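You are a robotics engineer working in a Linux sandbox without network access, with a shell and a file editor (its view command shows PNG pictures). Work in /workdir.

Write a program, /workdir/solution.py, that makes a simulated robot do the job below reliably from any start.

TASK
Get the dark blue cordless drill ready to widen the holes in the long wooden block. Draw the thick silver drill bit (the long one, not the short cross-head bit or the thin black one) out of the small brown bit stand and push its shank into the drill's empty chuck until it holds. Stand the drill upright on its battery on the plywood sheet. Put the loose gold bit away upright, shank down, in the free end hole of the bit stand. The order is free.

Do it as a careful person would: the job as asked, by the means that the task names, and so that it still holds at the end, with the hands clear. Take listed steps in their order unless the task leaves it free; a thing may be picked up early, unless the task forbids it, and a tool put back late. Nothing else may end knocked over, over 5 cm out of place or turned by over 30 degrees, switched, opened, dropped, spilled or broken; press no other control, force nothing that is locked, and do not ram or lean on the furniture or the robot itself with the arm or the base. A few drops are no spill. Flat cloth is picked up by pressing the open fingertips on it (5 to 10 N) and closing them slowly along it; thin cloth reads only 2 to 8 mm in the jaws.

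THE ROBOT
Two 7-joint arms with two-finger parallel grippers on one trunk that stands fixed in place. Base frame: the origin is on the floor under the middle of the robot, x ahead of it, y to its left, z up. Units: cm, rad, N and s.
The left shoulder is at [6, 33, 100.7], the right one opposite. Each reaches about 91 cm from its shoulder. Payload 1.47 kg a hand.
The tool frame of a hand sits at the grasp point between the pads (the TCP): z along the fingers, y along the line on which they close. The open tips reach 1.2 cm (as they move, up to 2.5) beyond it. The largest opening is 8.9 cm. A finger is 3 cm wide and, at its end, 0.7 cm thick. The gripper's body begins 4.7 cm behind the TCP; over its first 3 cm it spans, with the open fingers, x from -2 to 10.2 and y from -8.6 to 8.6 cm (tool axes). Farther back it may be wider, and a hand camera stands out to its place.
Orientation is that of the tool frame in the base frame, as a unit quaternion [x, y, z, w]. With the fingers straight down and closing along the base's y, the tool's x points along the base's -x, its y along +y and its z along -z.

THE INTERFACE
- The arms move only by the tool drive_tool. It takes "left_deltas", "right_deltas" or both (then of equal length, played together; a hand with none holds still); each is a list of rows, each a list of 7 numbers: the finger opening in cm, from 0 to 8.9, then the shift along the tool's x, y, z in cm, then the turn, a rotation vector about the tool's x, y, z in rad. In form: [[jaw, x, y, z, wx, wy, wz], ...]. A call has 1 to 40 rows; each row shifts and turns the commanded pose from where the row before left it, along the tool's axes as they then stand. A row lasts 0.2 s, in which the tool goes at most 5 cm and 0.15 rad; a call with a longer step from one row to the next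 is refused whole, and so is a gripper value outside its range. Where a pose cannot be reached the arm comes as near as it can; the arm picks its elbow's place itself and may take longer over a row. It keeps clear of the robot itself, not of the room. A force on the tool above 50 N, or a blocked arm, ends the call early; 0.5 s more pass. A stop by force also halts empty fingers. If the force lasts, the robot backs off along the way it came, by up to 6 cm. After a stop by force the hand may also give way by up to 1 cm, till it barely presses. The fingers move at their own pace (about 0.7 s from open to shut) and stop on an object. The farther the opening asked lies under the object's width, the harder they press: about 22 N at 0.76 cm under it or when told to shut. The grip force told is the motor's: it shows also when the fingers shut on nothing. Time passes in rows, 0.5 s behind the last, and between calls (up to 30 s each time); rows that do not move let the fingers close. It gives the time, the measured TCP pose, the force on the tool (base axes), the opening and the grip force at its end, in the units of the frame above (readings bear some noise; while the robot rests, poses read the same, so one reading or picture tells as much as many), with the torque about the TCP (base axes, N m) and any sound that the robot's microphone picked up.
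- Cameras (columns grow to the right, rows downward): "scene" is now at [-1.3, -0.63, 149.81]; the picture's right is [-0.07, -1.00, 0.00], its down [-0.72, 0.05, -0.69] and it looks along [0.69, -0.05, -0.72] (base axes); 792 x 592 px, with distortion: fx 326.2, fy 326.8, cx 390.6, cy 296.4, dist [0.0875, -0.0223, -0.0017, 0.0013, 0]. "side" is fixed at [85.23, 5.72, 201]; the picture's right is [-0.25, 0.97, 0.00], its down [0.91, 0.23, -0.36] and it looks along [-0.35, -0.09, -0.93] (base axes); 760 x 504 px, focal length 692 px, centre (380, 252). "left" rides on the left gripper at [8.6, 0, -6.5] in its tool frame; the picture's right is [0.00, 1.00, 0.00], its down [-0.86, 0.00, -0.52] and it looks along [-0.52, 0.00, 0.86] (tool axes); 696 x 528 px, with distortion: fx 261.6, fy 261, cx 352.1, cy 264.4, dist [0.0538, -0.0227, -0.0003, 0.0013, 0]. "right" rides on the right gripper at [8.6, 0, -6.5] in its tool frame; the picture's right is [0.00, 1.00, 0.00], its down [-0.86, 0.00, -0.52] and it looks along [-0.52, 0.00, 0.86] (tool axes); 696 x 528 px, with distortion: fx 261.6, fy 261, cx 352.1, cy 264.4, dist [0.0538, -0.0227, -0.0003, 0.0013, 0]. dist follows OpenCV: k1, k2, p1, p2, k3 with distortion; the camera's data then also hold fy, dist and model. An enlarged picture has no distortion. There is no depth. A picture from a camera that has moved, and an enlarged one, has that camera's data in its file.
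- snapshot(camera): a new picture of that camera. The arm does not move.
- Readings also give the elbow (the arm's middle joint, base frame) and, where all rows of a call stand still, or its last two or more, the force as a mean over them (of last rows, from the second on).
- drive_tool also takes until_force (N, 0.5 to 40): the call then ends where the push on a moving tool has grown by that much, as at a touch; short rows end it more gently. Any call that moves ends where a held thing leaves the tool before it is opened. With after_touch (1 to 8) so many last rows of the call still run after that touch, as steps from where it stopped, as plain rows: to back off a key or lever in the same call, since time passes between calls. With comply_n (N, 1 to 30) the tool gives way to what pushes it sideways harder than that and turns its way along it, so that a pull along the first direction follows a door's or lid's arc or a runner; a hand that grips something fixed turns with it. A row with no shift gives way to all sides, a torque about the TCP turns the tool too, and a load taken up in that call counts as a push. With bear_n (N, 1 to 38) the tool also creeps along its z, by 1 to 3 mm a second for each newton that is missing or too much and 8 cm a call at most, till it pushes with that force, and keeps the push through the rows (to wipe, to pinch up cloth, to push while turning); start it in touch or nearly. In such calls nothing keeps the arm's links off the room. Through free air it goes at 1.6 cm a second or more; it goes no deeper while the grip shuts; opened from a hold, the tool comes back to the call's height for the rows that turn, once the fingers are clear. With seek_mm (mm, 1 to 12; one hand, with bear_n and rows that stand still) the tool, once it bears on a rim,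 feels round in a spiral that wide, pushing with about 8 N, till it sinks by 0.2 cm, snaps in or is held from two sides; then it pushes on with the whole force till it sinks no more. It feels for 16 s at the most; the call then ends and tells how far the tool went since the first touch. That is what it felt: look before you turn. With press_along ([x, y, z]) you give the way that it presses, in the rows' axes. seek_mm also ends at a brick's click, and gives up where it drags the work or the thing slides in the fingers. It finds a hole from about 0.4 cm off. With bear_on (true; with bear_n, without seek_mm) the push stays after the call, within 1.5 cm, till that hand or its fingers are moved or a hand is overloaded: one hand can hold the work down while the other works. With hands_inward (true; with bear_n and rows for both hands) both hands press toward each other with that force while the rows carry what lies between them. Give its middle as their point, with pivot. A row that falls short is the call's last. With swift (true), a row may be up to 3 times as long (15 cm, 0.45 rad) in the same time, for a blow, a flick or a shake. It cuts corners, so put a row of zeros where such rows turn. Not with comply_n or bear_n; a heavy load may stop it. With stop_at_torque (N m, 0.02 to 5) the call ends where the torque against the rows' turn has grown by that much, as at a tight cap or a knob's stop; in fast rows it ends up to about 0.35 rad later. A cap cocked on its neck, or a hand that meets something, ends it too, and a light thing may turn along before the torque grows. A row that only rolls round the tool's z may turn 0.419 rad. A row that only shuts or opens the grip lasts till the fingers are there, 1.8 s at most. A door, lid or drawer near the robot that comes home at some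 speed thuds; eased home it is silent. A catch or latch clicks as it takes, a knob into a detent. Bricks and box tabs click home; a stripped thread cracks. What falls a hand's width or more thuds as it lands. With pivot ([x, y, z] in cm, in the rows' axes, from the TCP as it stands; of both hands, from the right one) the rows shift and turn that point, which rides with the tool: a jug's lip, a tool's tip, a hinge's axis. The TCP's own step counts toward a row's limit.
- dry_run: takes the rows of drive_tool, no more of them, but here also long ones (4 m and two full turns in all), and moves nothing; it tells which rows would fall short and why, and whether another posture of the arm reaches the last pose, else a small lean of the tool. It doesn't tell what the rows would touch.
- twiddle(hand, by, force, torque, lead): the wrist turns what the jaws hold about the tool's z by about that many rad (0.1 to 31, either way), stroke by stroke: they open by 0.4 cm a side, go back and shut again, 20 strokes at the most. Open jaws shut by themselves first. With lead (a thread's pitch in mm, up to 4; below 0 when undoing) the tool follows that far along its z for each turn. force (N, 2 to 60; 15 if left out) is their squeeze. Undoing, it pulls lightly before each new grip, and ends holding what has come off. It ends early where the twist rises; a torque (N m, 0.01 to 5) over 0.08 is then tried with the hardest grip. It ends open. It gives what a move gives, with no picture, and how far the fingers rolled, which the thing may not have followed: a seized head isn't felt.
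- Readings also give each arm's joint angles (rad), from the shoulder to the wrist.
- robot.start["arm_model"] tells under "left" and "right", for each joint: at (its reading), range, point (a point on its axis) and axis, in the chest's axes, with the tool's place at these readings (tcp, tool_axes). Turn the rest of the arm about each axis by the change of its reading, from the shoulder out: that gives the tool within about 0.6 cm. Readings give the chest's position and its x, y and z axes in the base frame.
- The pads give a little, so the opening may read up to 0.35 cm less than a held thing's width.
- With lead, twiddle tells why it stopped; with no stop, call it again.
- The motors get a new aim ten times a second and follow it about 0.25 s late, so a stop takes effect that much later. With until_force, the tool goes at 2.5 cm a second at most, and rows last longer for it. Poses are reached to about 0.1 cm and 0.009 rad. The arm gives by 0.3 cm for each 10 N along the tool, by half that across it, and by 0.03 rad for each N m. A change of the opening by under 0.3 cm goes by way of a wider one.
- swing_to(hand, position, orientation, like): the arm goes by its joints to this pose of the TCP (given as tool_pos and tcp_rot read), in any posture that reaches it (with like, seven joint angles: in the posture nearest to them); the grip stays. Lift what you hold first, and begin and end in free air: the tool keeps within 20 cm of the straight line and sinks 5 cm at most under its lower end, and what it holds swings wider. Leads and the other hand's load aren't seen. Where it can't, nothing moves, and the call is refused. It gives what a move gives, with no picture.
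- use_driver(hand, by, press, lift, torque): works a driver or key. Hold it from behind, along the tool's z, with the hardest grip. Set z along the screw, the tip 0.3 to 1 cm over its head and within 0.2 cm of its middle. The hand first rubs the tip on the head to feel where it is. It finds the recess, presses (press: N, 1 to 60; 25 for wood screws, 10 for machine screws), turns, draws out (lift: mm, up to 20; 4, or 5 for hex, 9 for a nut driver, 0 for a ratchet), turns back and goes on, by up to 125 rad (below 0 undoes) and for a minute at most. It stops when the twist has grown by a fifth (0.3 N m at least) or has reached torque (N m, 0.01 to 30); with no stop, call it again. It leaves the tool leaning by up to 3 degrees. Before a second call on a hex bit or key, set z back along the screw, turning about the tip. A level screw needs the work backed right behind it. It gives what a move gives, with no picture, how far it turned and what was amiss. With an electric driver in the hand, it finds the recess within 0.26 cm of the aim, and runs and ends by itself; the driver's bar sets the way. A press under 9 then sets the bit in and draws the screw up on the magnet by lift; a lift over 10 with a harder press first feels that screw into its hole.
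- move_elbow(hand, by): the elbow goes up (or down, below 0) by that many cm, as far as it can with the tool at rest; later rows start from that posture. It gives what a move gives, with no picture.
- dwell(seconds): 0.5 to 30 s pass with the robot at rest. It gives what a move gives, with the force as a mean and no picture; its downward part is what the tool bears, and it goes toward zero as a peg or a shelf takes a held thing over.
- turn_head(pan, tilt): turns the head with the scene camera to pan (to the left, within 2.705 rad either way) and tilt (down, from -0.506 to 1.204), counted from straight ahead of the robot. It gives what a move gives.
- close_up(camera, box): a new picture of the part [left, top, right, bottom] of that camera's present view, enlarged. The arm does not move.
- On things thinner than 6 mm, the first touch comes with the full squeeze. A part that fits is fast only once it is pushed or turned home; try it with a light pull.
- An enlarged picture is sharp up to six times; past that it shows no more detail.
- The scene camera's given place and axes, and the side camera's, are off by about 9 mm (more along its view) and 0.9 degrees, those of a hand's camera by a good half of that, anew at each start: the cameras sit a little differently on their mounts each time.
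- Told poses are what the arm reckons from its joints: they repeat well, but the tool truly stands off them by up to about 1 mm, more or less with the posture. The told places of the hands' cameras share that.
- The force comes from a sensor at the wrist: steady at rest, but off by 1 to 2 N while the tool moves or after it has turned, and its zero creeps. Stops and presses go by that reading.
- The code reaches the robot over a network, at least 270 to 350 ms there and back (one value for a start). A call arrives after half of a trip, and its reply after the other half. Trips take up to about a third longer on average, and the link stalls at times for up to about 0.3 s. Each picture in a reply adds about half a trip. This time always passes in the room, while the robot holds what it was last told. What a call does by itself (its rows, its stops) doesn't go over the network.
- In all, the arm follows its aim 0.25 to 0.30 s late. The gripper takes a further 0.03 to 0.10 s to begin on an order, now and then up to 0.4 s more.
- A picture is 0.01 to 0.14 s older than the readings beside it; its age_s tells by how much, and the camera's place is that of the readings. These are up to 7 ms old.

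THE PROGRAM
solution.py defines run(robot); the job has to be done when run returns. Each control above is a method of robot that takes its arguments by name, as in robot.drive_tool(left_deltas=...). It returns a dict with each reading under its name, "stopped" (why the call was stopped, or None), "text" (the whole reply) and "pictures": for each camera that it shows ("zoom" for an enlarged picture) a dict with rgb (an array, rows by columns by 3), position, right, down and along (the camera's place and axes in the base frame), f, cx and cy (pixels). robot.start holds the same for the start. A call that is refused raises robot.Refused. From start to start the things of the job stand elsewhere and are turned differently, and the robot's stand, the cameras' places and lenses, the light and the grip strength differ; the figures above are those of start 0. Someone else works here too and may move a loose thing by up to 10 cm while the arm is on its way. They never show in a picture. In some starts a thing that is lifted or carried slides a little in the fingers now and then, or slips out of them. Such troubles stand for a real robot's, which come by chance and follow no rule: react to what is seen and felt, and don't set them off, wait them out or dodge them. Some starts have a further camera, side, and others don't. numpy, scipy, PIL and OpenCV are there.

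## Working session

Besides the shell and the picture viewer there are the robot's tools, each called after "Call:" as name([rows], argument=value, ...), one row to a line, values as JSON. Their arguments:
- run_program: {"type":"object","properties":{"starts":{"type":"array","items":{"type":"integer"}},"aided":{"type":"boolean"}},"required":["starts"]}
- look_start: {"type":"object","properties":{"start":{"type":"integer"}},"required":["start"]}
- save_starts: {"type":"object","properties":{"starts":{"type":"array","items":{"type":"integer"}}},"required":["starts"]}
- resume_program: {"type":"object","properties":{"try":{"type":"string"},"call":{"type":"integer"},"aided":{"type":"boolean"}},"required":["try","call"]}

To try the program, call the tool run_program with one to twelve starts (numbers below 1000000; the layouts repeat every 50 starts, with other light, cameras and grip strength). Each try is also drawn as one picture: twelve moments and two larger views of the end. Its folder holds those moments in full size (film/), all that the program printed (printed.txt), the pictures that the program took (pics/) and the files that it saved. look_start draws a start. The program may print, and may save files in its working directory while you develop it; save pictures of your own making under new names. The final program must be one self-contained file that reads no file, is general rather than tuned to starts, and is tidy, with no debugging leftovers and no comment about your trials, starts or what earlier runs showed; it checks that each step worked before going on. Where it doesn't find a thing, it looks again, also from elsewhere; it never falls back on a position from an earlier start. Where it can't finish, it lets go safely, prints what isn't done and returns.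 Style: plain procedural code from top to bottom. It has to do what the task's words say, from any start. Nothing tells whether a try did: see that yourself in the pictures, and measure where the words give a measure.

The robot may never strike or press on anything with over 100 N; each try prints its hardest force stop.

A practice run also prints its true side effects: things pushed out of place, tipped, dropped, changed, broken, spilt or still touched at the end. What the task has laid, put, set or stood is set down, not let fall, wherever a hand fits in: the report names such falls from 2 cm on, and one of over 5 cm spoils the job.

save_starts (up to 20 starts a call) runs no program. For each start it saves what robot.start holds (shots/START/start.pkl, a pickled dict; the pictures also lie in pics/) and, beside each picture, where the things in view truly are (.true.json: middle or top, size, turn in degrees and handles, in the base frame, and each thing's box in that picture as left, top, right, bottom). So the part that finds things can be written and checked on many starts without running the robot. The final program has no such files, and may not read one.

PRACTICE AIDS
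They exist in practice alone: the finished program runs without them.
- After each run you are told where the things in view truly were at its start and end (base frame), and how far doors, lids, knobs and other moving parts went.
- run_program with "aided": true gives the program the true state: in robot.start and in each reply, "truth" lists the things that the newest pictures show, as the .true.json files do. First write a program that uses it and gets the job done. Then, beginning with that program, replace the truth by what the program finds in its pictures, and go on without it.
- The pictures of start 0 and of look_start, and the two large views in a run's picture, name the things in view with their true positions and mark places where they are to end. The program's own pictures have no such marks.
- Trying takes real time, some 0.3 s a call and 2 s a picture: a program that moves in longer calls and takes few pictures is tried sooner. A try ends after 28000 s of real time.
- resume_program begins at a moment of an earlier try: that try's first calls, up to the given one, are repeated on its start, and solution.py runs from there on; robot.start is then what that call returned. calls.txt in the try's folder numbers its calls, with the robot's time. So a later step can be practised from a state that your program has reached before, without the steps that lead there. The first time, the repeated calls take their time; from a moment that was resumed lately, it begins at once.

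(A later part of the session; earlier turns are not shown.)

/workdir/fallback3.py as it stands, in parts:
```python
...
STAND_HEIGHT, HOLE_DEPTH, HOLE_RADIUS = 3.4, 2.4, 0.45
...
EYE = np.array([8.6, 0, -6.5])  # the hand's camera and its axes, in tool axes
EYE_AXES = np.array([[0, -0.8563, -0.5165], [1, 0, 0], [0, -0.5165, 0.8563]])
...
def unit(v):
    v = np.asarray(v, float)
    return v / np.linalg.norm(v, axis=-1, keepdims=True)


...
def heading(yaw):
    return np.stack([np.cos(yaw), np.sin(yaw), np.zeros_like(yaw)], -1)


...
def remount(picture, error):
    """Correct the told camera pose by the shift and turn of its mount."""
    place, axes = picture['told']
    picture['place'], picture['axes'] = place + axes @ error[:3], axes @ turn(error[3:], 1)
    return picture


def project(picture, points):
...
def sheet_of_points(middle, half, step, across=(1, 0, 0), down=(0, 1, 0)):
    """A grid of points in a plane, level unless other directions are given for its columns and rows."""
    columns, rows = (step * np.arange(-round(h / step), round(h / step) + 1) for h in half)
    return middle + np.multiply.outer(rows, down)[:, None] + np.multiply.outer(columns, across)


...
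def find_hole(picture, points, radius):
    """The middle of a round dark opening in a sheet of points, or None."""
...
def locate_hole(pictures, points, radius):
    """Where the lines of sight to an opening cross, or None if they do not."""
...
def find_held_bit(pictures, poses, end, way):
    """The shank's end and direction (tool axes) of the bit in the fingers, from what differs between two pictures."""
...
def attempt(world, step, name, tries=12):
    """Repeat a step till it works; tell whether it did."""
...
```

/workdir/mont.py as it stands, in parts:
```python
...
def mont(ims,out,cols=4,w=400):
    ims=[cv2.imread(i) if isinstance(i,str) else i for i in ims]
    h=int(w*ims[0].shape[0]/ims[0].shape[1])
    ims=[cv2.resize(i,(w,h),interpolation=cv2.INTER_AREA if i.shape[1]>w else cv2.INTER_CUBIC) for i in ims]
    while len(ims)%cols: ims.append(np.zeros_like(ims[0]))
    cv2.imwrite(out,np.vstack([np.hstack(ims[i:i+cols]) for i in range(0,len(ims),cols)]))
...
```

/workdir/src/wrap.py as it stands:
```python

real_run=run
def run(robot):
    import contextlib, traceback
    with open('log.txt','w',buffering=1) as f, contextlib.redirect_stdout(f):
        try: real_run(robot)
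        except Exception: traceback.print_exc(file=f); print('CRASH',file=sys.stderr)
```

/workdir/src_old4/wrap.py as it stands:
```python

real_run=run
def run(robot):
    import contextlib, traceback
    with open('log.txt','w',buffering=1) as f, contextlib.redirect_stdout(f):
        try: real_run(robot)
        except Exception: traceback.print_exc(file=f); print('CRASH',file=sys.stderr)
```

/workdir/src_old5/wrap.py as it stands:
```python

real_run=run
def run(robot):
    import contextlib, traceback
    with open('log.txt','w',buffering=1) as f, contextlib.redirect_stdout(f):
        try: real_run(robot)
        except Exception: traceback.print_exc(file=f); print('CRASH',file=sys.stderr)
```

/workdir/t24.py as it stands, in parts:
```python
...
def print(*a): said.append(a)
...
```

```bash
cd /workdir && cat mk.sh; cat lt.sh; cat x15.py 2>/dev/null || cat src/x15.py; ls; ls src; grep -n "print(\|rel(\|keep(" src/g_steps* | cut -c1-200
```

```text
cat src/[a-z]_*.py src/dbg.py $1 src/wrap.py > solution.py
for d in "$@"; do echo -n "== $d: "; grep "^pinch\|^lift\|^direct\|^raise\|^drag\|^Trouble\|^Not done\|Error\|REFUSED\|^carry\|^roll\|^IN\|^dead\|out of reach\|^held\|^peck\|^push\|^seated\|^gold in\|left the tool\|thud" $d/log.txt | sed -E 's/^peck.*/p/; s/^   # ([0-9]+ [a-z_<]+).*(left the tool|thud).*/\1 \2/; s/([0-9]\.[0-9]{2})[0-9]+/\1/g; s/  +/ /g; s/ # REFUSED.*/REF/; s/^(held.*\] [0-9.]+ [-0-9.]+) .*/\1/' | cut -c1-130 | tr '\n' ';' ; echo; done
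attempt.__defaults__=(6,)
base.py
e1.py
e10.py
e11.py
e12.py
e13.py
e14.py
e15.py
e16.py
e17.py
e18.py
e19.py
e2.py
e20.py
e21.py
e22.py
e3.py
e4.py
e5.py
e6.py
e7.py
e8.py
e9.py
e_prev.py
ed.py
fallback1.py
fallback2.py
fallback3.py
final.py
kin.py
lg.sh
lint.py
lq.sh
lt.sh
m1.py
m2.py
mk.sh
mont.py
o1.txt
o2.txt
off.py
pics
r15.sh
runs
shots
solution.py
src
src_old1
src_old2
src_old3
src_old4
src_old5
start0
t1.py
t10.py
t11.py
t12.py
t13.py
t14.py
t15.py
t16.py
t17.py
t18.py
t19.py
t2.py
t20.py
t21.py
t22.py
t23.py
t24.py
t25.py
t26.py
t27.py
t28.py
t3.py
t4.py
t5.py
t6.py
t7.py
t8.py
t9.py
tab.py
v
x1.py
x10.py
x10a.py
x11.py
x12.py
x13.py
x14.py
x15.py
x16.py
x17.py
x18.py
x19.py
x2.py
x3.py
x4.py
x5.py
x6.py
x7.py
x8.py
x9.py
xl.py
a_head.py
b_geom.py
c_see.py
d_cal.py
dbg.py
e_find.py
g_steps.py
wrap.py
79:    keep('chuck', world, pictures)
99:    keep('stand', world, pictures)
184:    print('carry', slant, path[6][0])
188:    rel(world, 'grip')
193:        print('dead end with the drill', posture)
198:    rel(world, 'carry')
206:    rel(world, 'free')
255:    print('lift', foot, path[0][1][:, 2])
303:    print('drag', path[1][0] - path[0][0], np.degrees([yaw_of(pose[1] @ way) for pose in path]).round())
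321:    print('raise', path and (round((path[-2][0] + path[-2][1] @ end - foot)[2]), round(np.degrees(yaw_of(path[-1][1][:, 2])))))
337:    print('roll', (path[2][0] - middle) @ path[2][1], path[2][1][:, 2])
360:    keep('lying', world, picture, near, yaw)
372:    print('pinch', ready, (middle - path[-1][0]) @ way, round(np.arccos(-path[0][1][2, 2] * 0.999999), 2))
415:    print('direct', path is not None)
436:        print('line up', path[0][1][:, 2], path[0][1][:, 1] @ sight)
443:        keep('held', world, pictures, poses, mouth, inward)
447:        print('was', end, way)
475:        print('peck', (place + actual @ end - mouth) @ tool, world['read']['left_opening'])
488:        print('push', force, depth_in(world, mouth, inward), home)
503:            print('seated', seated, depth_in(world, hole, -UP))
579:            print(f'Trouble in {name}: {trouble}')
580:    print(f'Not done: {name}')
588:        print('Not done: standing the drill on the plywood, fitting the silver bit and putting the gold bit away')
595:        print('Not done: fitting the silver bit')
```

```bash
cd /workdir && cat mont.py; cat src/dbg.py src/wrap.py; ls runs/058_start206/pics | grep png | tr '\n' ' '
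```

```text
import sys,cv2,numpy as np
def mont(ims,out,cols=4,w=400):
    ims=[cv2.imread(i) if isinstance(i,str) else i for i in ims]
    h=int(w*ims[0].shape[0]/ims[0].shape[1])
    ims=[cv2.resize(i,(w,h),interpolation=cv2.INTER_AREA if i.shape[1]>w else cv2.INTER_CUBIC) for i in ims]
    while len(ims)%cols: ims.append(np.zeros_like(ims[0]))
    cv2.imwrite(out,np.vstack([np.hstack(ims[i:i+cols]) for i in range(0,len(ims),cols)]))
if __name__=='__main__':
    mont(sys.argv[4:],sys.argv[1],int(sys.argv[2]),int(sys.argv[3]))


# ---- development wrapper
import pickle, time, sys
np.set_printoptions(precision=2, suppress=True, linewidth=170)
class Spy:
    def __init__(s, r): s.r=r; s.start=r.start; s.Refused=r.Refused; s.n=0; s.last=r.start; s.log=[]
    def __getattr__(s, name):
        f=getattr(s.r,name)
        def g(**k):
            st=[]; fr=sys._getframe(1)
            while fr and fr.f_code.co_name not in('run','real_run'): st.append(fr.f_code.co_name); fr=fr.f_back
            try: r=f(**k)
            except s.Refused as e:
                print('   # REFUSED',name,e); raise
            s.n+=1
            for t in r.get('truth',[]):
                if t['name'] not in SEEN: SEEN.add(t['name']); print('   SEEN',*[v for k,v in t.items() if k in('name','centre','size','yaw','foot_top_z')])
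            h=k.get('hand') or ('left' if 'left_deltas' in k else 'right' if 'right_deltas' in k else None)
            if 't' in r: s.last=r
            s.log.append((s.n,name,{a:b for a,b in r.items() if a!='pictures'}))
            if h and 't' in r:
                ex={a[-11:]:b for a,b in r.items() if a not in s.start and 'joints allow' not in a and 'stopped' not in a and ('mean' not in a or h in a)}
                print('   #',s.n,'<'.join(st[:4]),h[0],'t',r['t'],r[h+'_tool_pos'],'F',r[h+'_contact_force'],'op',r[h+'_opening'],r[h+'_finger_force'],'q',np.array(r[h+'_joint angles']).round(1),(r['stopped'] or '').replace('the force on the tool changed by as much as was asked','TOUCH').split('; the comm')[0][8:],ex or '')
            elif name in('snapshot','close_up'): print('   #',s.n,name,k)
            return r
        return g
def T(world,n):
    return [t for t in world['read']['truth'] if n in t['name']][0]
def tell(world,*names):
    for t in world['read'].get('truth',[]):
        if any(n in t['name'] for n in names): print('   T',*[v for k,v in t.items() if k in('name','centre','yaw','tilt','foot_top_z','now','axis')])
def rel(w,tag):
    try: t=T(w,'cordless'); P,R=pose_now(w,'left'); c=T(w,'chuck')
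    except (IndexError,KeyError): return
    print('REL',tag,R.T@(np.array(c['pivot'])-P),'dz',round(t['centre'][2]-P[2],2),'yaw',round(np.degrees(wrap(np.radians(t['yaw'])-yaw_of(R[:,2])))),t['yaw'],'tilt',t['tilt'],'roll',c['now'],'op',w['read']['left_opening'],force_now(w,'left'))
KEPT=[0]; SEEN=set()
def keep(name,w,*args):
    KEPT[0]+=1
    pickle.dump(({k:({a:b for a,b in v.items() if a!='pictures'} if k=='read' else v) for k,v in w.items() if k not in('robot','whole')},args),open(f'k{KEPT[0]:02d}_{name}.pkl','wb'))
def revive(robot,path,jaw=None):
    w,args=pickle.load(open('/workdir/runs/'+path,'rb')); w['robot']=Spy(robot); w['whole']={}
    if jaw is not None: w['jaw']['left']=jaw
    rest(w,'left',1); snap(w,'scene'); snap(w,'left')
    return w,args
r_=np.radians

def inhand(w,tag,kind='gold'):
    snap(w,'left'); rest(w,'left',1); P,R=pose_now(w,'left')
    try: t=T(w,kind)
    except IndexError: print('IN',tag,'unseen'); return
    print('IN',tag,'t',w['read']['t'],'z %.1f'%P[2],R.T@(np.array(t['centre'])-P),t['centre'],t['tilt'],t['foot_top_z'],'op',w['read']['left_opening'])

real_run=run
def run(robot):
    import contextlib, traceback
    with open('log.txt','w',buffering=1) as f, contextlib.redirect_stdout(f):
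        try: real_run(robot)
        except Exception: traceback.print_exc(file=f); print('CRASH',file=sys.stderr)
000_left.png 000_right.png 000_scene.png 000_side.png 007_left.png 012_left.png 017_left.png 022_left.png 027_left.png 032_left.png 037_left.png 042_left.png 043_scene.png 049_zoom.png 052_zoom.png 054_zoom.png 085_zoom.png 088_zoom.png 092_zoom.png 096_zoom.png 100_zoom.png 103_zoom.png 110_zoom.png 114_zoom.png 119_zoom.png 124_zoom.png 127_zoom.png 130_zoom.png 134_zoom.png 137_zoom.png 143_left.png 145_left.png 154_left.png 155_zoom.png 157_left.png 158_zoom.png 177_zoom.png 181_zoom.png 184_zoom.png 187_zoom.png 191_zoom.png 194_zoom.png 197_zoom.png 200_zoom.png 204_zoom.png 207_zoom.png 210_zoom.png 214_zoom.png 218_zoom.png 234_left.png 235_zoom.png 237_left.png 238_zoom.png 268_left.png 269_zoom.png 272_left.png 273_zoom.png 310_zoom.png 313_zoom.png 316_zoom.png 319_zoom.png 324_zoom.png 328_zoom.png 331_zoom.png 334_zoom.png 337_zoom.png 341_zoom.png 353_zoom.png 356_zoom.png 359_zoom.png 362_zoom.png 368_zoom.png 371_zoom.png 374_zoom.png 377_zoom.png 382_left.png 384_left.png 394_left.png 395_zoom.png 397_left.png 398_zoom.png 410_zoom.png 413_zoom.png 416_zoom.png 419_zoom.png 424_zoom.png 
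```

```bash
cd /workdir && p=runs/058_start206/pics; python3 mont.py v/m.png 3 520 $p/197_zoom.png $p/200_zoom.png $p/218_zoom.png $p/235_zoom.png $p/238_zoom.png $p/237_left.png $p/273_zoom.png $p/398_zoom.png $p/397_left.png
```

```text
(no output)
```

View /workdir/v/m.png

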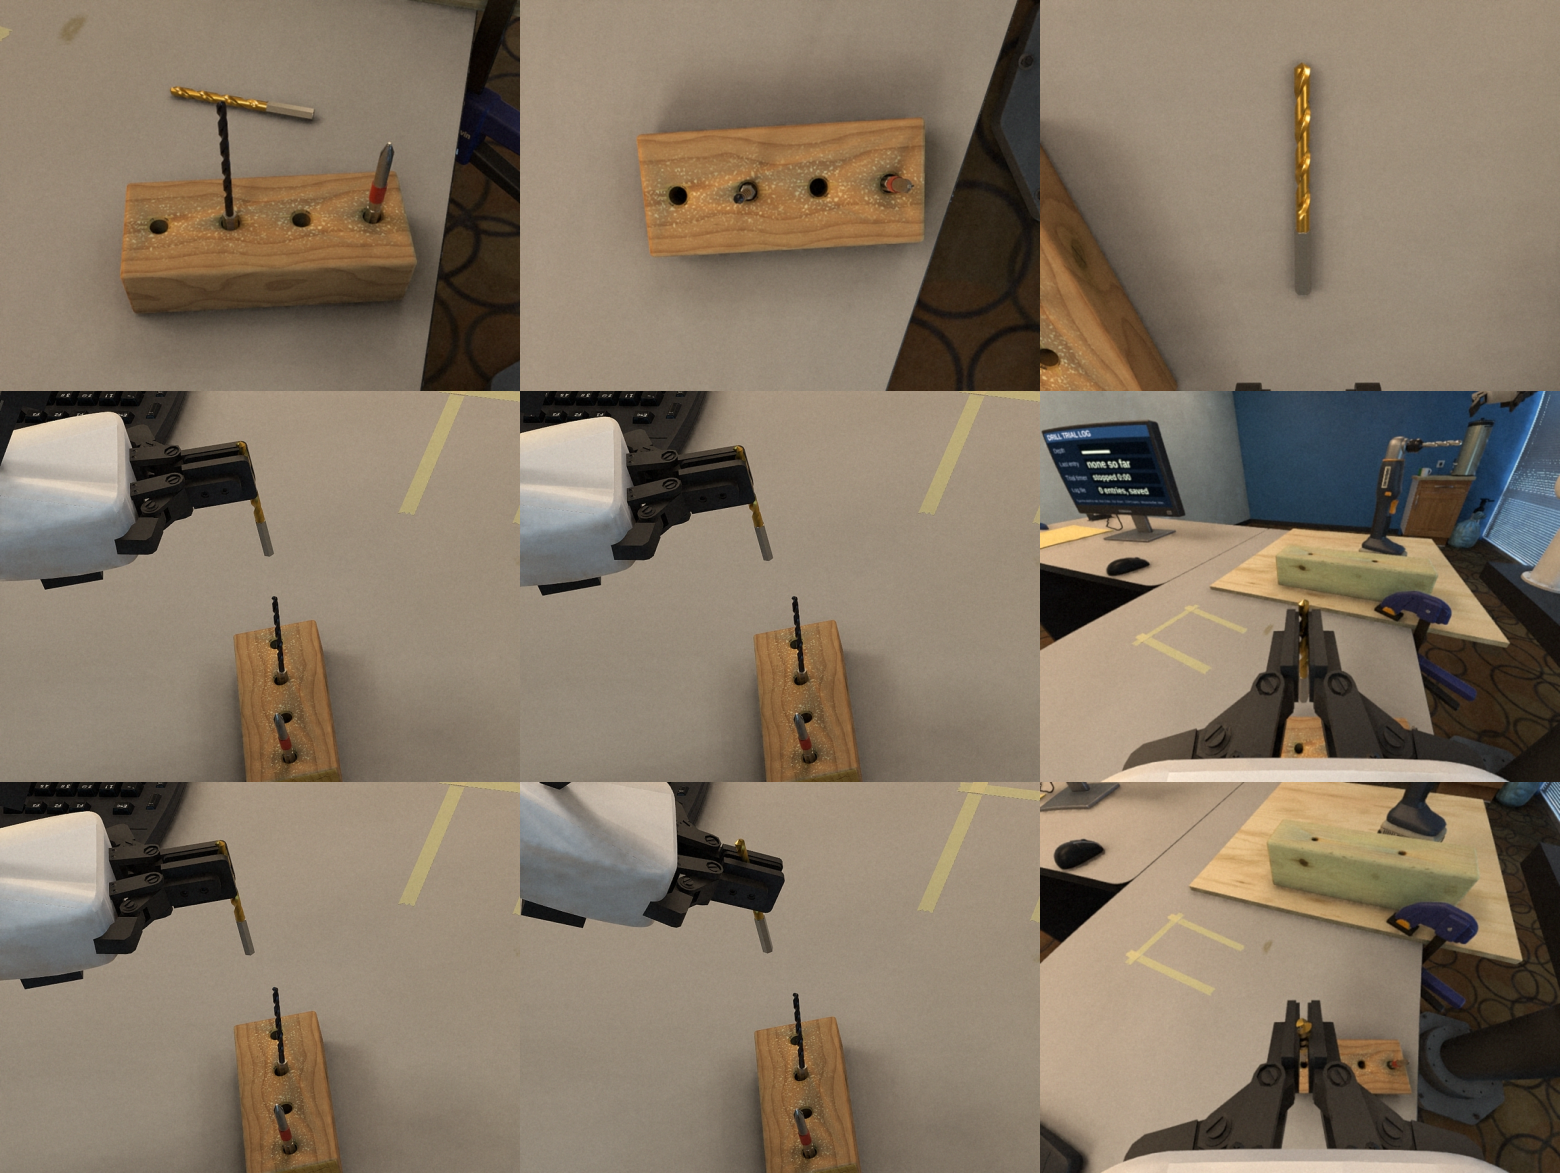

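```bash
cd /workdir && cat x16.py x17.py x18.py x19.py | head -80; sed -n 352,480p src/g_steps.py
```

```text
def run(robot):
    robot=Spy(robot)
    world=new_world(robot)
    survey(world)
    old=play
    def play2(w,h,rows,**o):
        r=old(w,h,rows,**o)
        if w['jaw']['left']!=WIDE or flag: flag.append(1); rel(w,'x')
        return r
    flag=[]
    globals()['play']=play2
    carry_drill(world)
def rows_of(poses): return [[0,*map(float,np.r_[a[1].T @ (b[0] - a[0]), turn_between(a[1], b[1])])] for a, b in zip(poses, poses[1:])]
def run(robot):
    s=robot.start
    here=(np.array(s['left_tool_pos']),Rotation.from_quat(s['left_tcp_rot']).as_matrix())
    for facing in (165,175):
      goal=(np.array([57,-21,117.8]),pointing(r_(facing+95),0.35))
      for step,swing,e in((400,6,0),(4,0.12,0),(1,0.1,1)):
        poses=[here]+between(here,goal,step,swing,e)
        r=robot.dry_run(left_deltas=rows_of(poses)); print(facing,len(poses),{k:v for k,v in r.items() if k not in('truth',)})
    rows=rows_of(poses)
    for i in range(0,40,4):
        r=robot.drive_tool(left_deltas=rows[i:i+4]); print(r['left_tool_pos'],r['left_joint angles'],r['left_elbow'],[k for k in r if 'reach' in k])
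        if any('reach' in k for k in r): break
    for by in (8,8,8):
        r=robot.move_elbow(hand='left',by=by); print(r['t'],r['left_tool_pos'],r['left_joint angles'],r['left_elbow'],[(k,v) for k,v in r.items() if k not in s and k!='truth'])
def run(robot):
    robot=Spy(robot)
    world=new_world(robot)
    survey(world)
    old=glide; n=[0]
    def glide2(w,h,path,step=3.0,*a,**o):
        if o.get('eased') and step==1 and n[0]==0:
            n[0]=1; here=pose_now(w,h); old(w,h,[between(here,path[0],6,9)[6]],step,*a,**o); return True
        return old(w,h,path,step,*a,**o)
    globals()['glide']=glide2
    attempt(world,stand_drill,'drill',5)
def run(robot):
    w,(pic,near,yaw)=revive(robot,'052_start99/k05_lying.pkl')
    side=heading(r_(85)); tool=pointing(yaw_of(side),np.pi/2); print(tool[:,0])
    reach(w,'left',[(0,[(np.array([50,17.5,90.]),tool)],None)],3)
    set_jaw(w,'left',PINCH)
    glide(w,'left',[(np.array([50,17.5,78.3]),tool)],1); shift_by(w,'left',-2*UP,0.1,until_force=2.5)
    shift_by(w,'left',-2.1*side,0.2); shift_by(w,'left',0.5*side+13*UP); inhand(w,'pushed')
    attempt(w,put_gold_bit_away,'gold',6)
        cost = abs(back - 2.5) if ready else 0.2 * abs(back) + 150 * lean ** 2 + 4 / (1 + world['failures'])
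        options.append((cost, [(grip + 13 * UP + 4 * way, tool)] + [(grip + rise * UP, tool) for rise in (11, 1, 0)], ready))
    return options


def pinch_bit(world, kind, near, yaw):
    """Pinch a lying bit with the fingertips flat on the surface; tell whether that could be done by its flutes."""
    picture = look_from(world, near, yaw_of(near - [6, 33, 0]), 85, 25, 8)
    keep('lying', world, picture, near, yaw)
    points, yaws = sheet_of_points(near, (8, 8), 0.06), yaw + np.radians(np.r_[-6:7:1.5, 174:187:1.5])
    middle, yaw, score = fit_bit(world, [picture], points, kind, yaws)
    way = toward_shank(picture, middle, yaw)
    if score < 0.45 or way is None:
        world['decoys'] += [near, middle]
        raise Trouble(f'the {kind} bit is not where it seemed to be')
    options = pinch_options(world, middle, way)
    if choose_path(world, 'left', options, PINCH)[0] is None:
        roll_bit_out(world, middle, way)
        raise Trouble(f'there was no room for the fingers beside the {kind} bit')
    path, ready = reach(world, 'left', options, PINCH)
    print('pinch', ready, (middle - path[-1][0]) @ way, round(np.arccos(-path[0][1][2, 2] * 0.999999), 2))
    set_jaw(world, 'left', PINCH)
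    seen, _, score = fit_bit(world, [snap(world, 'left', middle, 8)], points, kind, yaws)
    aside = seen - middle - (seen - middle) @ way * way
    if score < 0.3 or np.linalg.norm(aside) > 0.6:
        raise Trouble(f'the {kind} bit has moved')
    path = [(place + aside, tool) for place, tool in path]
    if not glide(world, 'left', path[1:3], 0.5, until_force=4):
        shift_by(world, 'left', -2.6 * UP, 0.1, until_force=3)
        shift_by(world, 'left', -0.25 * UP, 0.1)
        set_jaw(world, 'left', 0)
        place, tool = pose_now(world, 'left')
        along = np.array([np.sign(way @ tool[:, 0]), 0, 0])
        world['held'] = (((middle - place) @ way + BIT_LENGTH / 2) * along + (FINGER_END - 0.3) * UP, along)
    if not holds(world, 'left'):
        glide(world, 'left', path[1:2], 2)
        raise Trouble(f'the fingers missed the {kind} bit')
    return ready


def pick_up_bit(world, kind, near):
    """Take a loose bit up by its flutes; one that lies askew or too near other things is first slid into the open."""
    for _ in range(4):
        near, yaw = search(world, f'{kind} bit', near, find_loose_bit, kind)
        if yaw is None:
            lift_bit(world, kind, near, 0)
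            break
        if pinch_bit(world, kind, near, yaw) and raise_bit(world):
            break
        near = drag_bit(world)
    if not holds(world, 'left'):
        raise Trouble(f'the {kind} bit did not come up with the fingers')


def carry_bit(world, options, ignore):
    """Bring the held bit to the beginning of the best of these paths, on a straight line if the arm can; give that path."""
    here, end = pose_now(world, 'left'), world['held'][0]
    straight = []
    for own, path, _ in options:
        ends = np.array([place + tool @ end for place, tool in between(here, path[0], 1, 0.1)])
        if room_gap(world, ends, np.ones(len(ends))) > 0:
            straight.append((own + np.linalg.norm(turn_between(here[1], path[0][1])), [here] + path, path))
    path = choose_path(world, 'left', straight, 0.8, ignore, from_here=True)[2]
    print('direct', path is not None)
    if path is None:
        return reach(world, 'left', options, 0.8, ignore)[0]
    if glide(world, 'left', path[:1], 1.5, 0.12):
        raise Trouble('the left arm was stopped on its way')
    return path


def line_up(world, mouth, inward, radius, standoff, ignore=()):
    """Bring the held bit before a hole and let the head measure the two; give the hole's place and the tool's axes."""
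    sight = unit(mouth - world['whole']['scene']['place'])
    for _ in range(3):
        end, way = world['held']
        aligned, sideways = Rotation.align_vectors([inward], [way])[0].as_matrix(), np.cross([0, 1, 0], way)
        options = []
        for roll, lean in itertools.product(np.radians(np.arange(0, 360, 12)), (0, 0.05, -0.05)):
            tool = turn(inward, roll) @ aligned @ turn([0, 1, 0], lean)
            near = mouth - tool @ end - standoff * inward
            path = [(near + 1.5 * tool @ sideways, tool), (near, tool), (near + (standoff + HOLE_DEPTH) * inward, tool)]
            options.append((10 * max(0.6 - abs(tool[:, 1] @ sight), 0) + 40 * abs(lean), path, None))
        path = carry_bit(world, options, ignore)
        print('line up', path[0][1][:, 2], path[0][1][:, 1] @ sight)
        pictures, poses = [], []
        for pose in path[:2]:
            glide(world, 'left', [pose], 1)
            snap(world, 'left')
            pictures.append(snap(world, 'scene', mouth - 0.7 * standoff * inward, standoff + 2))
            poses.append(pose_now(world, 'left'))
        keep('held', world, pictures, poses, mouth, inward)
        if not holds(world, 'left'):
            raise Trouble('the bit has slipped out')
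        world['held'] = find_held_bit(pictures, poses, end, way) or (end, way)
        print('was', end, way)
        slip = angle_about(np.array([0, 1, 0]), way, world['held'][1])
        if abs(slip) < 0.06:
            break
    tool = path[0][1]
    seen = find_hole(pictures[-1], sheet_of_points(mouth, (1, 1), 0.015, unit(np.cross(tool[:, 1], inward)), tool[:, 1]), radius)
    if seen is not None and world['held'][0] is not end:
        mouth = seen + (mouth - seen) @ tool[:, 1] / (sight @ tool[:, 1]) * sight
    return mouth, tool, pictures[-1]


def depth_in(world, mouth, inward):
    place, tool = pose_now(world, 'left')
    return (place + tool @ world['held'][0] - mouth) @ inward


def feel_for_hole(world, mouth, inward, tool):
    """Try light touches, each at the likeliest place left, till the shank slides in; tell whether it did."""
    end = world['held'][0]
    spots = sheet_of_points(mouth, (0.6, 0.6), 0.02, unit(np.cross(tool[:, 1], inward)), tool[:, 1])
    chance = np.exp(-np.linalg.norm(spots - mouth, axis=-1) / 0.12)
    glide(world, 'left', [(mouth - inward - tool @ end, tool)], 0.4, until_force=4)
    for _ in range(20 + 10 * min(world['failures'], 3)):
        aim = spots.reshape(-1, 3)[ndimage.gaussian_filter(chance, 2.5).argmax()] - tool @ end
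        back = (pose_now(world, 'left')[0] - 0.25 * inward, tool)
        before = (aim + (depth_in(world, mouth, inward) - 0.25) * inward, tool)
        glide(world, 'left', [back, before, (aim + 1.1 * inward, tool)], 0.06, until_force=3)
        place, actual = pose_now(world, 'left')
        print('peck', (place + actual @ end - mouth) @ tool, world['read']['left_opening'])
        if not holds(world, 'left') or depth_in(world, mouth, inward) > 0.7:
            return holds(world, 'left')
        missed = np.linalg.norm(np.cross(spots - place - actual @ end, inward), axis=-1)
        chance *= 1 - 0.9 * np.exp(-(missed / 0.085) ** 4)
    return False
```

```bash
cd /workdir && cat > x20.py <<'EOF'
attempt.__defaults__=(6,)
_lu=line_up
def line_up(world,mouth,inward,radius,standoff,ignore=()):
    m,tool,p=_lu(world,mouth,inward,radius,standoff,ignore)
    print('held',world['held'],'mouth',mouth,'->',m,(m-mouth)@tool)
    return m,tool,p
_rb=raise_bit
def raise_bit(world):
    r=_rb(world); print('raised',r,world['read']['left_opening']); return r
EOF
sh mk.sh x20.py
```

```text
(no output)
```

Call:
run_program(starts=[206,204], aided=true)

```text
start 206: the program ran to its end; ended at 591 s after 283 calls; force stops 0; side effects: none; picture: runs/059_start206/film.png
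truly, at the start (base frame, cm): drill chuck middle [70.0, 26.0, 106.2], turned to -0.0 degrees (shut 0.0, open 360.0); cordless angle drill middle [70.0, 28.1, 94.4], turned -90.0 degrees; plywood sheet top [67.0, -27.0, 76.2], turned 90.0 degrees; gold drill bit middle [59.8, 15.0, 75.3], turned 90.0 degrees; first bit stand hole top [60.1, 28.0, 76.0], turned 18.0 degrees
truly, at the end (base frame, cm): drill chuck middle [53.1, -24.7, 107.4], turned to 0.5 degrees (shut 0.0, open 360.0); cordless angle drill middle [54.6, -26.0, 95.6], turned 141.0 degrees; plywood sheet top [67.0, -27.0, 76.2], turned 90.0 degrees; gold drill bit middle [60.3, 28.0, 80.7], turned -17.0 degrees; first bit stand hole top [60.4, 28.1, 76.0], turned 18.0 degrees; thick silver drill bit middle [49.7, -21.9, 107.4], turned 51.0 degrees; drill direction switch middle [54.9, -26.8, 97.4], slid to 0.5 (shut -0.5, open 0.5); drill trigger middle [54.3, -25.7, 94.1], slid to -0.0 (shut 0.0, open 0.7)
truly, parts that move: drill chuck turns from 0 (shut) to 360 (open) degrees: -0 at the start, -0 to 1.1 on the way, 0.5 at the end; drill direction switch slides from -5 (shut) to 5 (open) mm: 5 at the start, 5 to 5 on the way, 5 at the end; drill trigger slides from 0 (shut) to 7 (open) mm: -0 at the start, -0 to -0 on the way, -0 at the end; sleep key slides from 0 (shut) to 2 (open) mm: -0 at the start, -0 to -0 on the way, -0 at the end; mute key slides from 0 (shut) to 2 (open) mm: -0 at the start, -0 to -0 on the way, -0 at the end; escape key slides from 0 (shut) to 4 (open) mm: -0 at the start, -0 to -0 on the way, -0 at the end; zoom key slides from 0 (shut) to 2 (open) mm: -0 at the start, -0 to -0 on the way, -0 at the end; quieter key slides from 0 (shut) to 2 (open) mm: -0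 at the start, -0 to -0 on the way, -0 at the end

start 204: the program ran to its end; ended at 485 s after 235 calls; force stops 0; side effects: none; picture: runs/059_start204/film.png
truly, at the start (base frame, cm): drill chuck middle [70.0, 26.1, 106.2], turned to -0.0 degrees (shut 0.0, open 360.0); cordless angle drill middle [70.0, 28.1, 94.4], turned -90.0 degrees; plywood sheet top [67.0, -27.0, 76.2], turned 90.0 degrees; gold drill bit middle [59.7, 15.0, 75.3], turned 90.0 degrees; first bit stand hole top [73.1, 7.9, 76.0], turned 11.0 degrees
truly, at the end (base frame, cm): drill chuck middle [50.9, -24.2, 107.4], turned to 3.7 degrees (shut 0.0, open 360.0); cordless angle drill middle [52.3, -25.6, 95.6], turned 135.0 degrees; plywood sheet top [67.0, -27.0, 76.2], turned 90.0 degrees; gold drill bit middle [73.2, 7.9, 80.7], turned 25.0 degrees; first bit stand hole top [73.1, 7.9, 76.0], turned 11.0 degrees; thick silver drill bit middle [47.8, -21.1, 107.4], turned 45.0 degrees; drill direction switch middle [52.6, -26.5, 97.4], slid to 0.5 (shut -0.5, open 0.5); drill trigger middle [52.0, -25.3, 94.1], slid to -0.0 (shut 0.0, open 0.7)
truly, parts that move: drill chuck turns from 0 (shut) to 360 (open) degrees: -0 at the start, -0 to 3.7 on the way, 3.7 at the end; drill direction switch slides from -5 (shut) to 5 (open) mm: 5 at the start, 5 to 5 on the way, 5 at the end; drill trigger slides from 0 (shut) to 7 (open) mm: -0 at the start, -0 to -0 on the way, -0 at the end; sleep key slides from 0 (shut) to 2 (open) mm: -0 at the start, -0 to -0 on the way, -0 at the end; escape key slides from 0 (shut) to 4 (open) mm: -0 at the start, -0 to -0 on the way, -0 at the end; zoom key slides from 0 (shut) to 2 (open) mm: -0 at the start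, -0 to -0 on the way, -0 at the end; quieter key slides from 0 (shut) to 2 (open) mm: -0 at the start, -0 to -0 on the way, -0 at the end; web key slides from 0 (shut) to 2 (open) mm: -0 at the start, -0 to -0 on the way, -0 at the end
```

```bash
cd /workdir && grep -v "^   #\|SEEN\|REL" runs/059_start206/log.txt | cut -c1-190; echo; grep -v "^   #\|SEEN\|REL" runs/059_start204/log.txt | cut -c1-190
```

```text
block [62.4  -8.   85.15] 0.0 1.5089201
clamp [46.    1.2  81.05] 150.0 0.7170123
ply 288 [ 54.   -39.    76.25] [ 72.   -24.    76.25]
drill [ 70.   30.  103.6] 268.0 2.7965596
ring [ 70.04  30.12 103.6 ] 0.12843202
stand [55.2  26.4  78.45] 18.0 0.7127396
carry 95 [ 57.   -26.   106.25]
ring [ 69.96  30.12 103.6 ] 0.35324997
ring [ 69.96  30.12 103.6 ] 0.3589421
ring [ 69.96  30.12 103.6 ] 0.33156958
drill [ 56.  -26.  104.8] 188.0 3.0230992
ring [ 56.28 -26.   104.8 ] 0.11991462
ring [ 56.24 -25.84 104.8 ] 0.35333169
ring [ 56.24 -25.84 104.8 ] 0.35422137
hole 1.2613305 [ 51.43 -23.45 107.65]
hole 1.2408446 [ 51.44 -23.44 107.47]
hole 1.2905643 [ 51.62 -23.23 107.65]
hole [ 51.66 -23.62 107.39] [0.02 0.02 0.02]
ring [ 56.22 -27.29 104.8 ] 0.33307466
stand [55.2  26.4  78.45] 18.0 0.750183
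stand [55.2  26.26 78.45] 18.400000000000002 0.7212603
slots [[0.99 0.28 0.12 0.33]
 [0.   1.   0.03 0.47]
 [0.   0.   0.   0.74]]
slots [[0.33 0.12 0.28 0.99]
 [0.47 0.03 1.   0.  ]
 [0.74 0.   0.   0.  ]]
hole 1.0693332 [60.   28.04 78.45]
hole 1.2647225 [60.08 27.92 78.45]
hole [60.07 27.94 78.32] [0.02 0.02]
hole 0.6924966 [53.39 25.87 78.45]
hole 0.5305704 [53.46 25.69 78.45]
lift [53.54 25.71 76.05] [ 0.  0. -1.]
stand moved? 0.029297954671088998 0.03648424543946932
stand moved? 0.011608623548922056 0.2885572139303483
direct True
line up [ 0.78 -0.63  0.  ] -0.5012287498415838
held [0.07 0.   7.74] 91.00000000000001 0.93645424 [-0.41 -0.58  0.7 ]
was [ 0.02 -0.    7.63] [-0. -0.  1.]
hole 1.3464427 [ 51.77 -23.48 107.47]
held (array([0.07, 0.  , 7.74]), array([-0.02,  0.  ,  1.  ])) mouth [ 51.66 -23.62 107.39] -> [ 51.62 -23.41 107.6 ] [ 0.24  0.   -0.16]
peck [0.05 0.08 0.31] 0.74
peck [-0.02 -0.13  0.31] 0.74
peck [-0.07  0.04  1.1 ] 0.74
push 14 2.968274389797156 True
drill [ 56.4 -27.6 104.8] 140.0 2.825926
ring [ 56.32 -27.56 104.8 ] 0.14853416
stand [55.2  26.4  78.45] 18.0 0.7658886
stand [55.2  26.26 78.45] 18.400000000000002 0.7499129
slots [[0.99 0.26 1.   0.34]
 [0.   1.   0.01 0.25]
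 [0.   0.   0.   0.75]]
slots [[0.34 1.   0.26 0.99]
 [0.25 0.01 1.   0.  ]
 [0.75 0.   0.   0.  ]]
hole 1.0560471 [60.   28.07 78.45]
hole 1.2829599 [60.06 27.9  78.45]
hole [60.08 27.94 78.29] [0. 0.]
hole 1.0268779 [53.39 25.87 78.45]
hole 1.2089616 [53.42 25.72 78.45]
hole [53.41 25.75 78.31] [0. 0.]
standing [45.62 26.38 75.05] 0.3536748309010894
standing [ 88.64 -48.86  76.25] 0.0727521776010624
standing [52.64 26.74 78.45] 0.31592429533436217
standing [64.34 -3.5  85.15] 0.05499973073502448
ends [0.02 0.19]
pinch True 2.5 0.0
raise (7, -100)
raised True 0.0
Trouble in putting the gold bit away: the gold bit did not come up with the fingers
stand [55.2  26.4  78.45] 18.0 0.7632056
stand [55.13 26.26 78.45] 18.400000000000002 0.7583481
slots [[1.   0.25 1.   0.23]
 [0.   1.   0.01 0.27]
 [0.   0.   0.   0.74]]
slots [[0.23 1.   0.25 1.  ]
 [0.27 0.01 1.   0.  ]
 [0.74 0.   0.   0.  ]]
hole 1.0603039 [59.99 28.07 78.45]
hole 1.229126 [60.07 27.93 78.45]
hole [60.07 27.96 78.31] [0.01 0.01]
hole 1.0278403 [53.39 25.87 78.45]
hole 1.2121096 [53.44 25.74 78.45]
hole [53.42 25.76 78.32] [0.01 0.01]
standing [42.92  9.46 75.05] 0.33831986003344533
standing [ 87.56 -49.04  76.25] 0.06532188042344178
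standing [52.82 26.56 78.45] 0.2999779579233638
standing [64.34 -3.5  85.15] 0.05539154082292767
ends [0.02 0.19]
pinch True 2.500000000000003 0.0
raise (7, -100)
raised True 0.55
direct True
line up [ 0.1  -0.99  0.  ] -0.6511350072181185
held [-7.21  0.    2.11] 180.0 0.9583778 [-0.63 -0.73 -0.26]
was [-7.36  0.    2.15] [-1.  0.  0.]
hole 1.0559316 [60.39 28.06 78.31]
held (array([-7.21,  0.  ,  2.11]), array([-1.,  0.,  0.])) mouth [60.07 27.96 78.31] -> [60.07 27.91 78.68] [0.37 0.   0.05]
stand moved? 0.006080707573244887 0.002763957987838585
peck [-0.19 -0.02 -0.07] 0.55
peck [-0.19 -0.01  0.15] 0.55
peck [-0.18  0.06 -0.01] 0.55
peck [-0.2  -0.08  0.05] 0.55
peck [-0.17  0.16  0.01] 0.55
peck [-1.19 -0.17  0.03] 0.55
seated True 2.599575626138119
stand [55.2  26.4  78.45] 18.0 0.7722343
stand [55.48 26.33 78.45] 17.700000000000003 0.73884606
slots [[0.19 0.27 0.99 0.4 ]
 [0.25 1.   0.   0.33]
 [0.   0.   0.   0.72]]
slots [[0.4  0.99 0.27 0.19]
 [0.33 0.   1.   0.25]
 [0.72 0.   0.   0.  ]]
gold in 1.0
hole 0.74740285 [60.26 28.08 78.45]
hole 0.5194114 [60.32 27.91 78.45]
hole 1.0326312 [53.63 25.93 78.45]
hole 1.20902 [53.69 25.83 78.45]
hole [53.67 25.85 78.34] [0.02 0.02]

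block [62.4  -8.   85.13] 0.0 1.4687088
clamp [46.    1.2  81.03] 150.0 0.7142369
ply 294 [ 54.   -39.    76.23] [ 73.   -24.    76.23]
drill [ 70.    30.4  103.58] 268.0 2.7617025
ring [ 69.92  30.28 103.58] 0.11654554
stand [67.6   6.8  78.43] 12.000000000000002 0.7711717
carry 95 [ 57.   -27.   106.23]
ring [ 69.92  30.32 103.58] 0.3559927
ring [ 69.96  30.36 103.58] 0.37342593
ring [ 69.92  30.32 103.58] 0.35564342
drill [ 53.6  -25.2  104.78] 188.0 2.6834445
ring [ 53.96 -25.68 104.78] 0.11001803
ring [ 53.96 -25.6  104.78] 0.3230913
ring [ 53.96 -25.6  104.78] 0.35232797
hole 1.3556013 [ 49.39 -22.79 107.59]
hole 1.2886024 [ 49.41 -22.77 107.49]
hole 1.3851181 [ 49.51 -22.66 107.58]
hole [ 49.54 -22.88 107.44] [0.02 0.01 0.01]
ring [ 53.82 -27.05 104.78] 0.3198134
stand [68.    6.8  78.43] 12.000000000000002 0.76884305
stand [68.    6.87 78.43] 11.700000000000005 0.79834217
slots [[0.99 0.14 0.01 0.18]
 [0.   1.   0.01 0.12]
 [0.   0.   0.   0.71]]
slots [[0.18 0.01 0.14 0.99]
 [0.12 0.01 1.   0.  ]
 [0.71 0.   0.   0.  ]]
hole 1.091222 [73.04  7.96 78.43]
hole 1.3750583 [73.07  7.9  78.43]
hole [73.07  7.91 78.35] [0. 0.]
hole 0.68122435 [66.21  6.61 78.43]
hole 0.3938298 [66.41  6.55 78.43]
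lift [66.29  6.52 76.03] [ 0.  0. -1.]
stand moved? 0.01824212271973466 0.050304035378662244
stand moved? 0.007739082365948038 0.3123272526257601
direct True
line up [ 0.72 -0.7   0.  ] -0.586262952049943
held [-0.05  0.    7.73] 91.00000000000001 0.92337704 [-0.3  -0.68  0.67]
was [0.03 0.   7.62] [-0. -0.  1.]
hole 1.361482 [ 49.62 -22.79 107.49]
held (array([-0.05,  0.  ,  7.73]), array([-0.02,  0.  ,  1.  ])) mouth [ 49.54 -22.88 107.44] -> [ 49.55 -22.76 107.55] [ 0.15  0.   -0.08]
peck [-0.02 -0.08  1.16] 0.77
push 14 2.662044613571288 True
drill [ 53.6  -26.8  104.78] 136.0 2.8042862
ring [ 53.88 -27.16 104.78] 0.13410223
stand [68.    6.8  78.43] 12.000000000000002 0.788431
stand [67.93  6.87 78.43] 11.700000000000005 0.8089819
slots [[1.   0.08 1.   0.05]
 [0.   1.   0.01 0.07]
 [0.   0.   0.   0.7 ]]
slots [[0.05 1.   0.08 1.  ]
 [0.07 0.01 1.   0.  ]
 [0.7  0.   0.   0.  ]]
hole 1.0710953 [73.04  7.98 78.43]
hole 1.3323532 [73.06  7.89 78.43]
hole [73.08  7.9  78.32] [0.01 0.01]
hole 1.0289761 [66.22  6.61 78.43]
hole 1.2982916 [66.22  6.52 78.43]
hole [66.22  6.52 78.33] [0.01 0.01]
standing [45.62  5.5  75.03] 0.1714137851616035
standing [ 59.12 -24.56  76.23] 0.24712665743433126
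standing [65.6   7.12 78.43] 0.2831150790248586
standing [55.52 -5.12 85.13] 0.08936372875769809
ends [0.01 0.2 ]
pinch True 2.5 0.0
raise (0, -110)
raised True 0.61
direct True
line up [ 0.31 -0.95  0.  ] -0.7111485787211459
held [-7.31  0.    2.11] 180.0 0.95369697 [-0.59 -0.79  0.17]
was [-7.39  0.    2.15] [-1.  0.  0.]
hole 0.89766717 [73.03  7.95 78.32]
held (array([-7.31,  0.  ,  2.11]), array([-1.,  0.,  0.])) mouth [73.08  7.9  78.32] -> [73.06  7.95 78.29] [-0.03  0.   -0.05]
stand moved? 0.01105583195135434 0.0
peck [-1.16  0.01  0.  ] 0.61
seated True 2.2344316013696783
stand [68.    6.8  78.43] 12.000000000000002 0.7803709
stand [67.93  6.87 78.43] 11.700000000000005 0.8157315
slots [[0.05 0.08 1.   0.05]
 [0.23 1.   0.02 0.11]
 [0.   0.   0.   0.69]]
slots [[0.05 1.   0.08 0.05]
 [0.11 0.02 1.   0.23]
 [0.69 0.   0.   0.  ]]
gold in 1.0
hole 0.6558872 [73.03  7.99 78.43]
hole 0.738089 [73.04  7.89 78.43]
hole 1.0542616 [66.2   6.59 78.43]
hole 1.2925975 [66.22  6.52 78.43]
hole [66.21  6.52 78.34] [0. 0.]
```

```bash
cd /workdir && cat off.py; cat runs/058_start206/pics/238_zoom.json; echo; ls runs/059_start206; head -30 t28.py
```

```text
import glob,json,pickle,time,sys
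for f in sorted(glob.glob('src/[a-z]_*.py')): exec(compile(open(f).read(),f,'exec'))
np.set_printoptions(precision=2,suppress=True,linewidth=190)
r_=np.radians
from mont import mont
class Fake:
    def __init__(s,n): s.start=pickle.load(open(f'shots/{n}/start.pkl','rb'))
def truth(s):
    th={}
    for f in glob.glob(f'shots/{s%50}/pics/*.true.json'):
        for t in json.load(open(f))['things']: th[t['name']]=t
    return th
{"position": [-1.55, 0.45, 149.43], "right": [0.0522, -0.9986, 0.0], "down": [-0.7501, -0.0392, -0.6601], "along": [0.6592, 0.0344, -0.7512], "f": 2016.6, "cx": 946.0, "cy": 379.6, "age_s": 0.045}
calls.txt
film
film.png
k01_chuck.pkl
k02_stand.pkl
k03_held.pkl
k04_stand.pkl
k05_lying.pkl
k06_stand.pkl
k07_lying.pkl
k08_held.pkl
k09_stand.pkl
log.txt
pics
printed.txt
solution.py
import pickle,glob,sys
exec(open('solution.py').read())
np.set_printoptions(precision=2,suppress=True,linewidth=190)
from PIL import Image
w,(pic,near,yaw)=pickle.load(open('runs/052_start99/k05_lying.pkl','rb'))
Image.fromarray(pic['rgb']).save('v/lying99.png')
for k,v in w['boxes'].items(): print(k,v)
print(near,yaw,w['desk'])
middle=np.array([49.8,15,near[2]]); way=np.array([-1,0,0.])
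balls=hand_balls(PINCH)
for back, roll in itertools.product((2.5, 3.3, 1.6, 5, 0, -1, -2, -3, -4, -5), (np.pi, 0)):
    tool, grip = pointing(yaw_of(way), np.pi / 2, roll), middle - back * way + (FINGER_END - 0.3) * UP
    print(back,round(roll),{k:round(room_gap(w,grip+balls[:,:3]@tool.T,balls[:,3],[n for n in w['boxes'] if n!=k]),2) for k in ('block','stand',1,2,3,'clamp')})
```

```bash
cd /workdir && cat > t29.py <<'EOF'
exec(open('off.py').read())
w,(pics,poses,mouth,inward)=pickle.load(open('runs/059_start206/k08_held.pkl','rb'))
def load(path,camera):
    j=json.load(open(path+'.json')); rgb=cv2.imread(path+'.png')[...,::-1].copy()
    lens = np.array([[j['f'], 0, j['cx'] - 0.5], [0, j.get('fy', j['f']), j['cy'] - 0.5], [0, 0, 1]])
    axes = Rotation.from_matrix(np.column_stack([j['right'], j['down'], j['along']])).as_matrix()
    p={'camera':camera,'rgb':rgb,'told':(np.array(j['position']),axes),'lens':lens,'dist':np.array(j.get('dist',np.zeros(5)),float),'balls':np.array([[0,0,-100,1.]])}
    return remount(p,w['mount'][camera])
def pose_of(path):
    p=load(path,'left'); pl,ax=p['told']; tool=ax@EYE_AXES.T
    return pl-tool@EYE,tool
if __name__=='__main__':
  P='runs/058_start206/pics/'
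  st=[load(P+'197_zoom','left'),load(P+'200_zoom','left')]
  mouth=locate_hole(st,sheet_of_points(mouth,(1.2,1.2),0.015),HOLE_RADIUS)
  ims=[]
  for a,b in ((234,237),(268,272),(394,397)):
    ps=[load(P+f'{n+1}_zoom','scene') for n in (a,b)]; po=[pose_of(P+f'{n}_left') for n in (a,b)]
    tool=po[1][1]; print(po[1][0],tool.T)
    h=find_held_bit(ps,po,np.array([-7.3,0,2.15]),np.array([-1.,0,0])); print(h)
    if h: print('end',po[1][0]+tool@h[0])
    pts=sheet_of_points(mouth, (1, 1), 0.015, unit(np.cross(tool[:, 1], inward)), tool[:, 1])
    seen=find_hole(ps[1],pts,HOLE_RADIUS)
    im=cv2.resize(ps[1]['rgb'][...,::-1],None,fx=8,fy=8,interpolation=cv2.INTER_CUBIC)
    for c,col in((mouth,(0,255,0)),(seen,(0,0,255))):
        if c is not None: cv2.polylines(im,[np.int32((project(ps[1],c+0.45*heading(np.linspace(0,6.3,40)))+.5)*8)],True,col,1)
    x,y=np.int32(project(ps[1],mouth)*8); ims.append(im[y-200:y+200,x-200:x+200])
  mont(ims,'v/m.png',3,400)
EOF
python3 t29.py
```

```text
hole 1.0754986 [60.05 27.95 78.31]
hole 1.3291748 [60.07 27.95 78.31]
hole [60.06 27.95 78.31] [0.01 0.01]
[59.44 29.9  94.72] [[-0.   -0.    1.  ]
 [-0.95 -0.31 -0.  ]
 [ 0.31 -0.95 -0.  ]]
held [-7.11  0.    2.07] 180.0 0.9816234 [-0.63 -0.77 -0.1 ]
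(array([-7.11,  0.  ,  2.07]), array([-1.,  0.,  0.]))
end [60.09 27.94 87.61]
hole 0.8417615 [60.68 27.98 78.31]
[59.51 29.88 94.37] [[ 0.   -0.    1.  ]
 [-0.95 -0.31  0.  ]
 [ 0.31 -0.95 -0.  ]]
held [-7.11  0.    2.03] 181.0 0.9762346 [-0.63 -0.77 -0.09]
(array([-7.11,  0.  ,  2.03]), array([-1.  ,  0.  , -0.02]))
end [60.12 27.95 87.26]
hole 0.8576986 [60.7  27.98 78.3 ]
[60.5  28.5  93.91] [[ 0.16 -0.48  0.86]
 [-0.95 -0.31  0.  ]
 [ 0.26 -0.82 -0.51]]
held [-5.33  0.    3.59] 151.0 0.97685367 [-0.58 -0.77  0.25]
(array([-5.33,  0.  ,  3.59]), array([-0.87,  0.  ,  0.48]))
end [60.62 28.12 87.49]
hole 0.7840174 [60.69 27.94 78.31]
```

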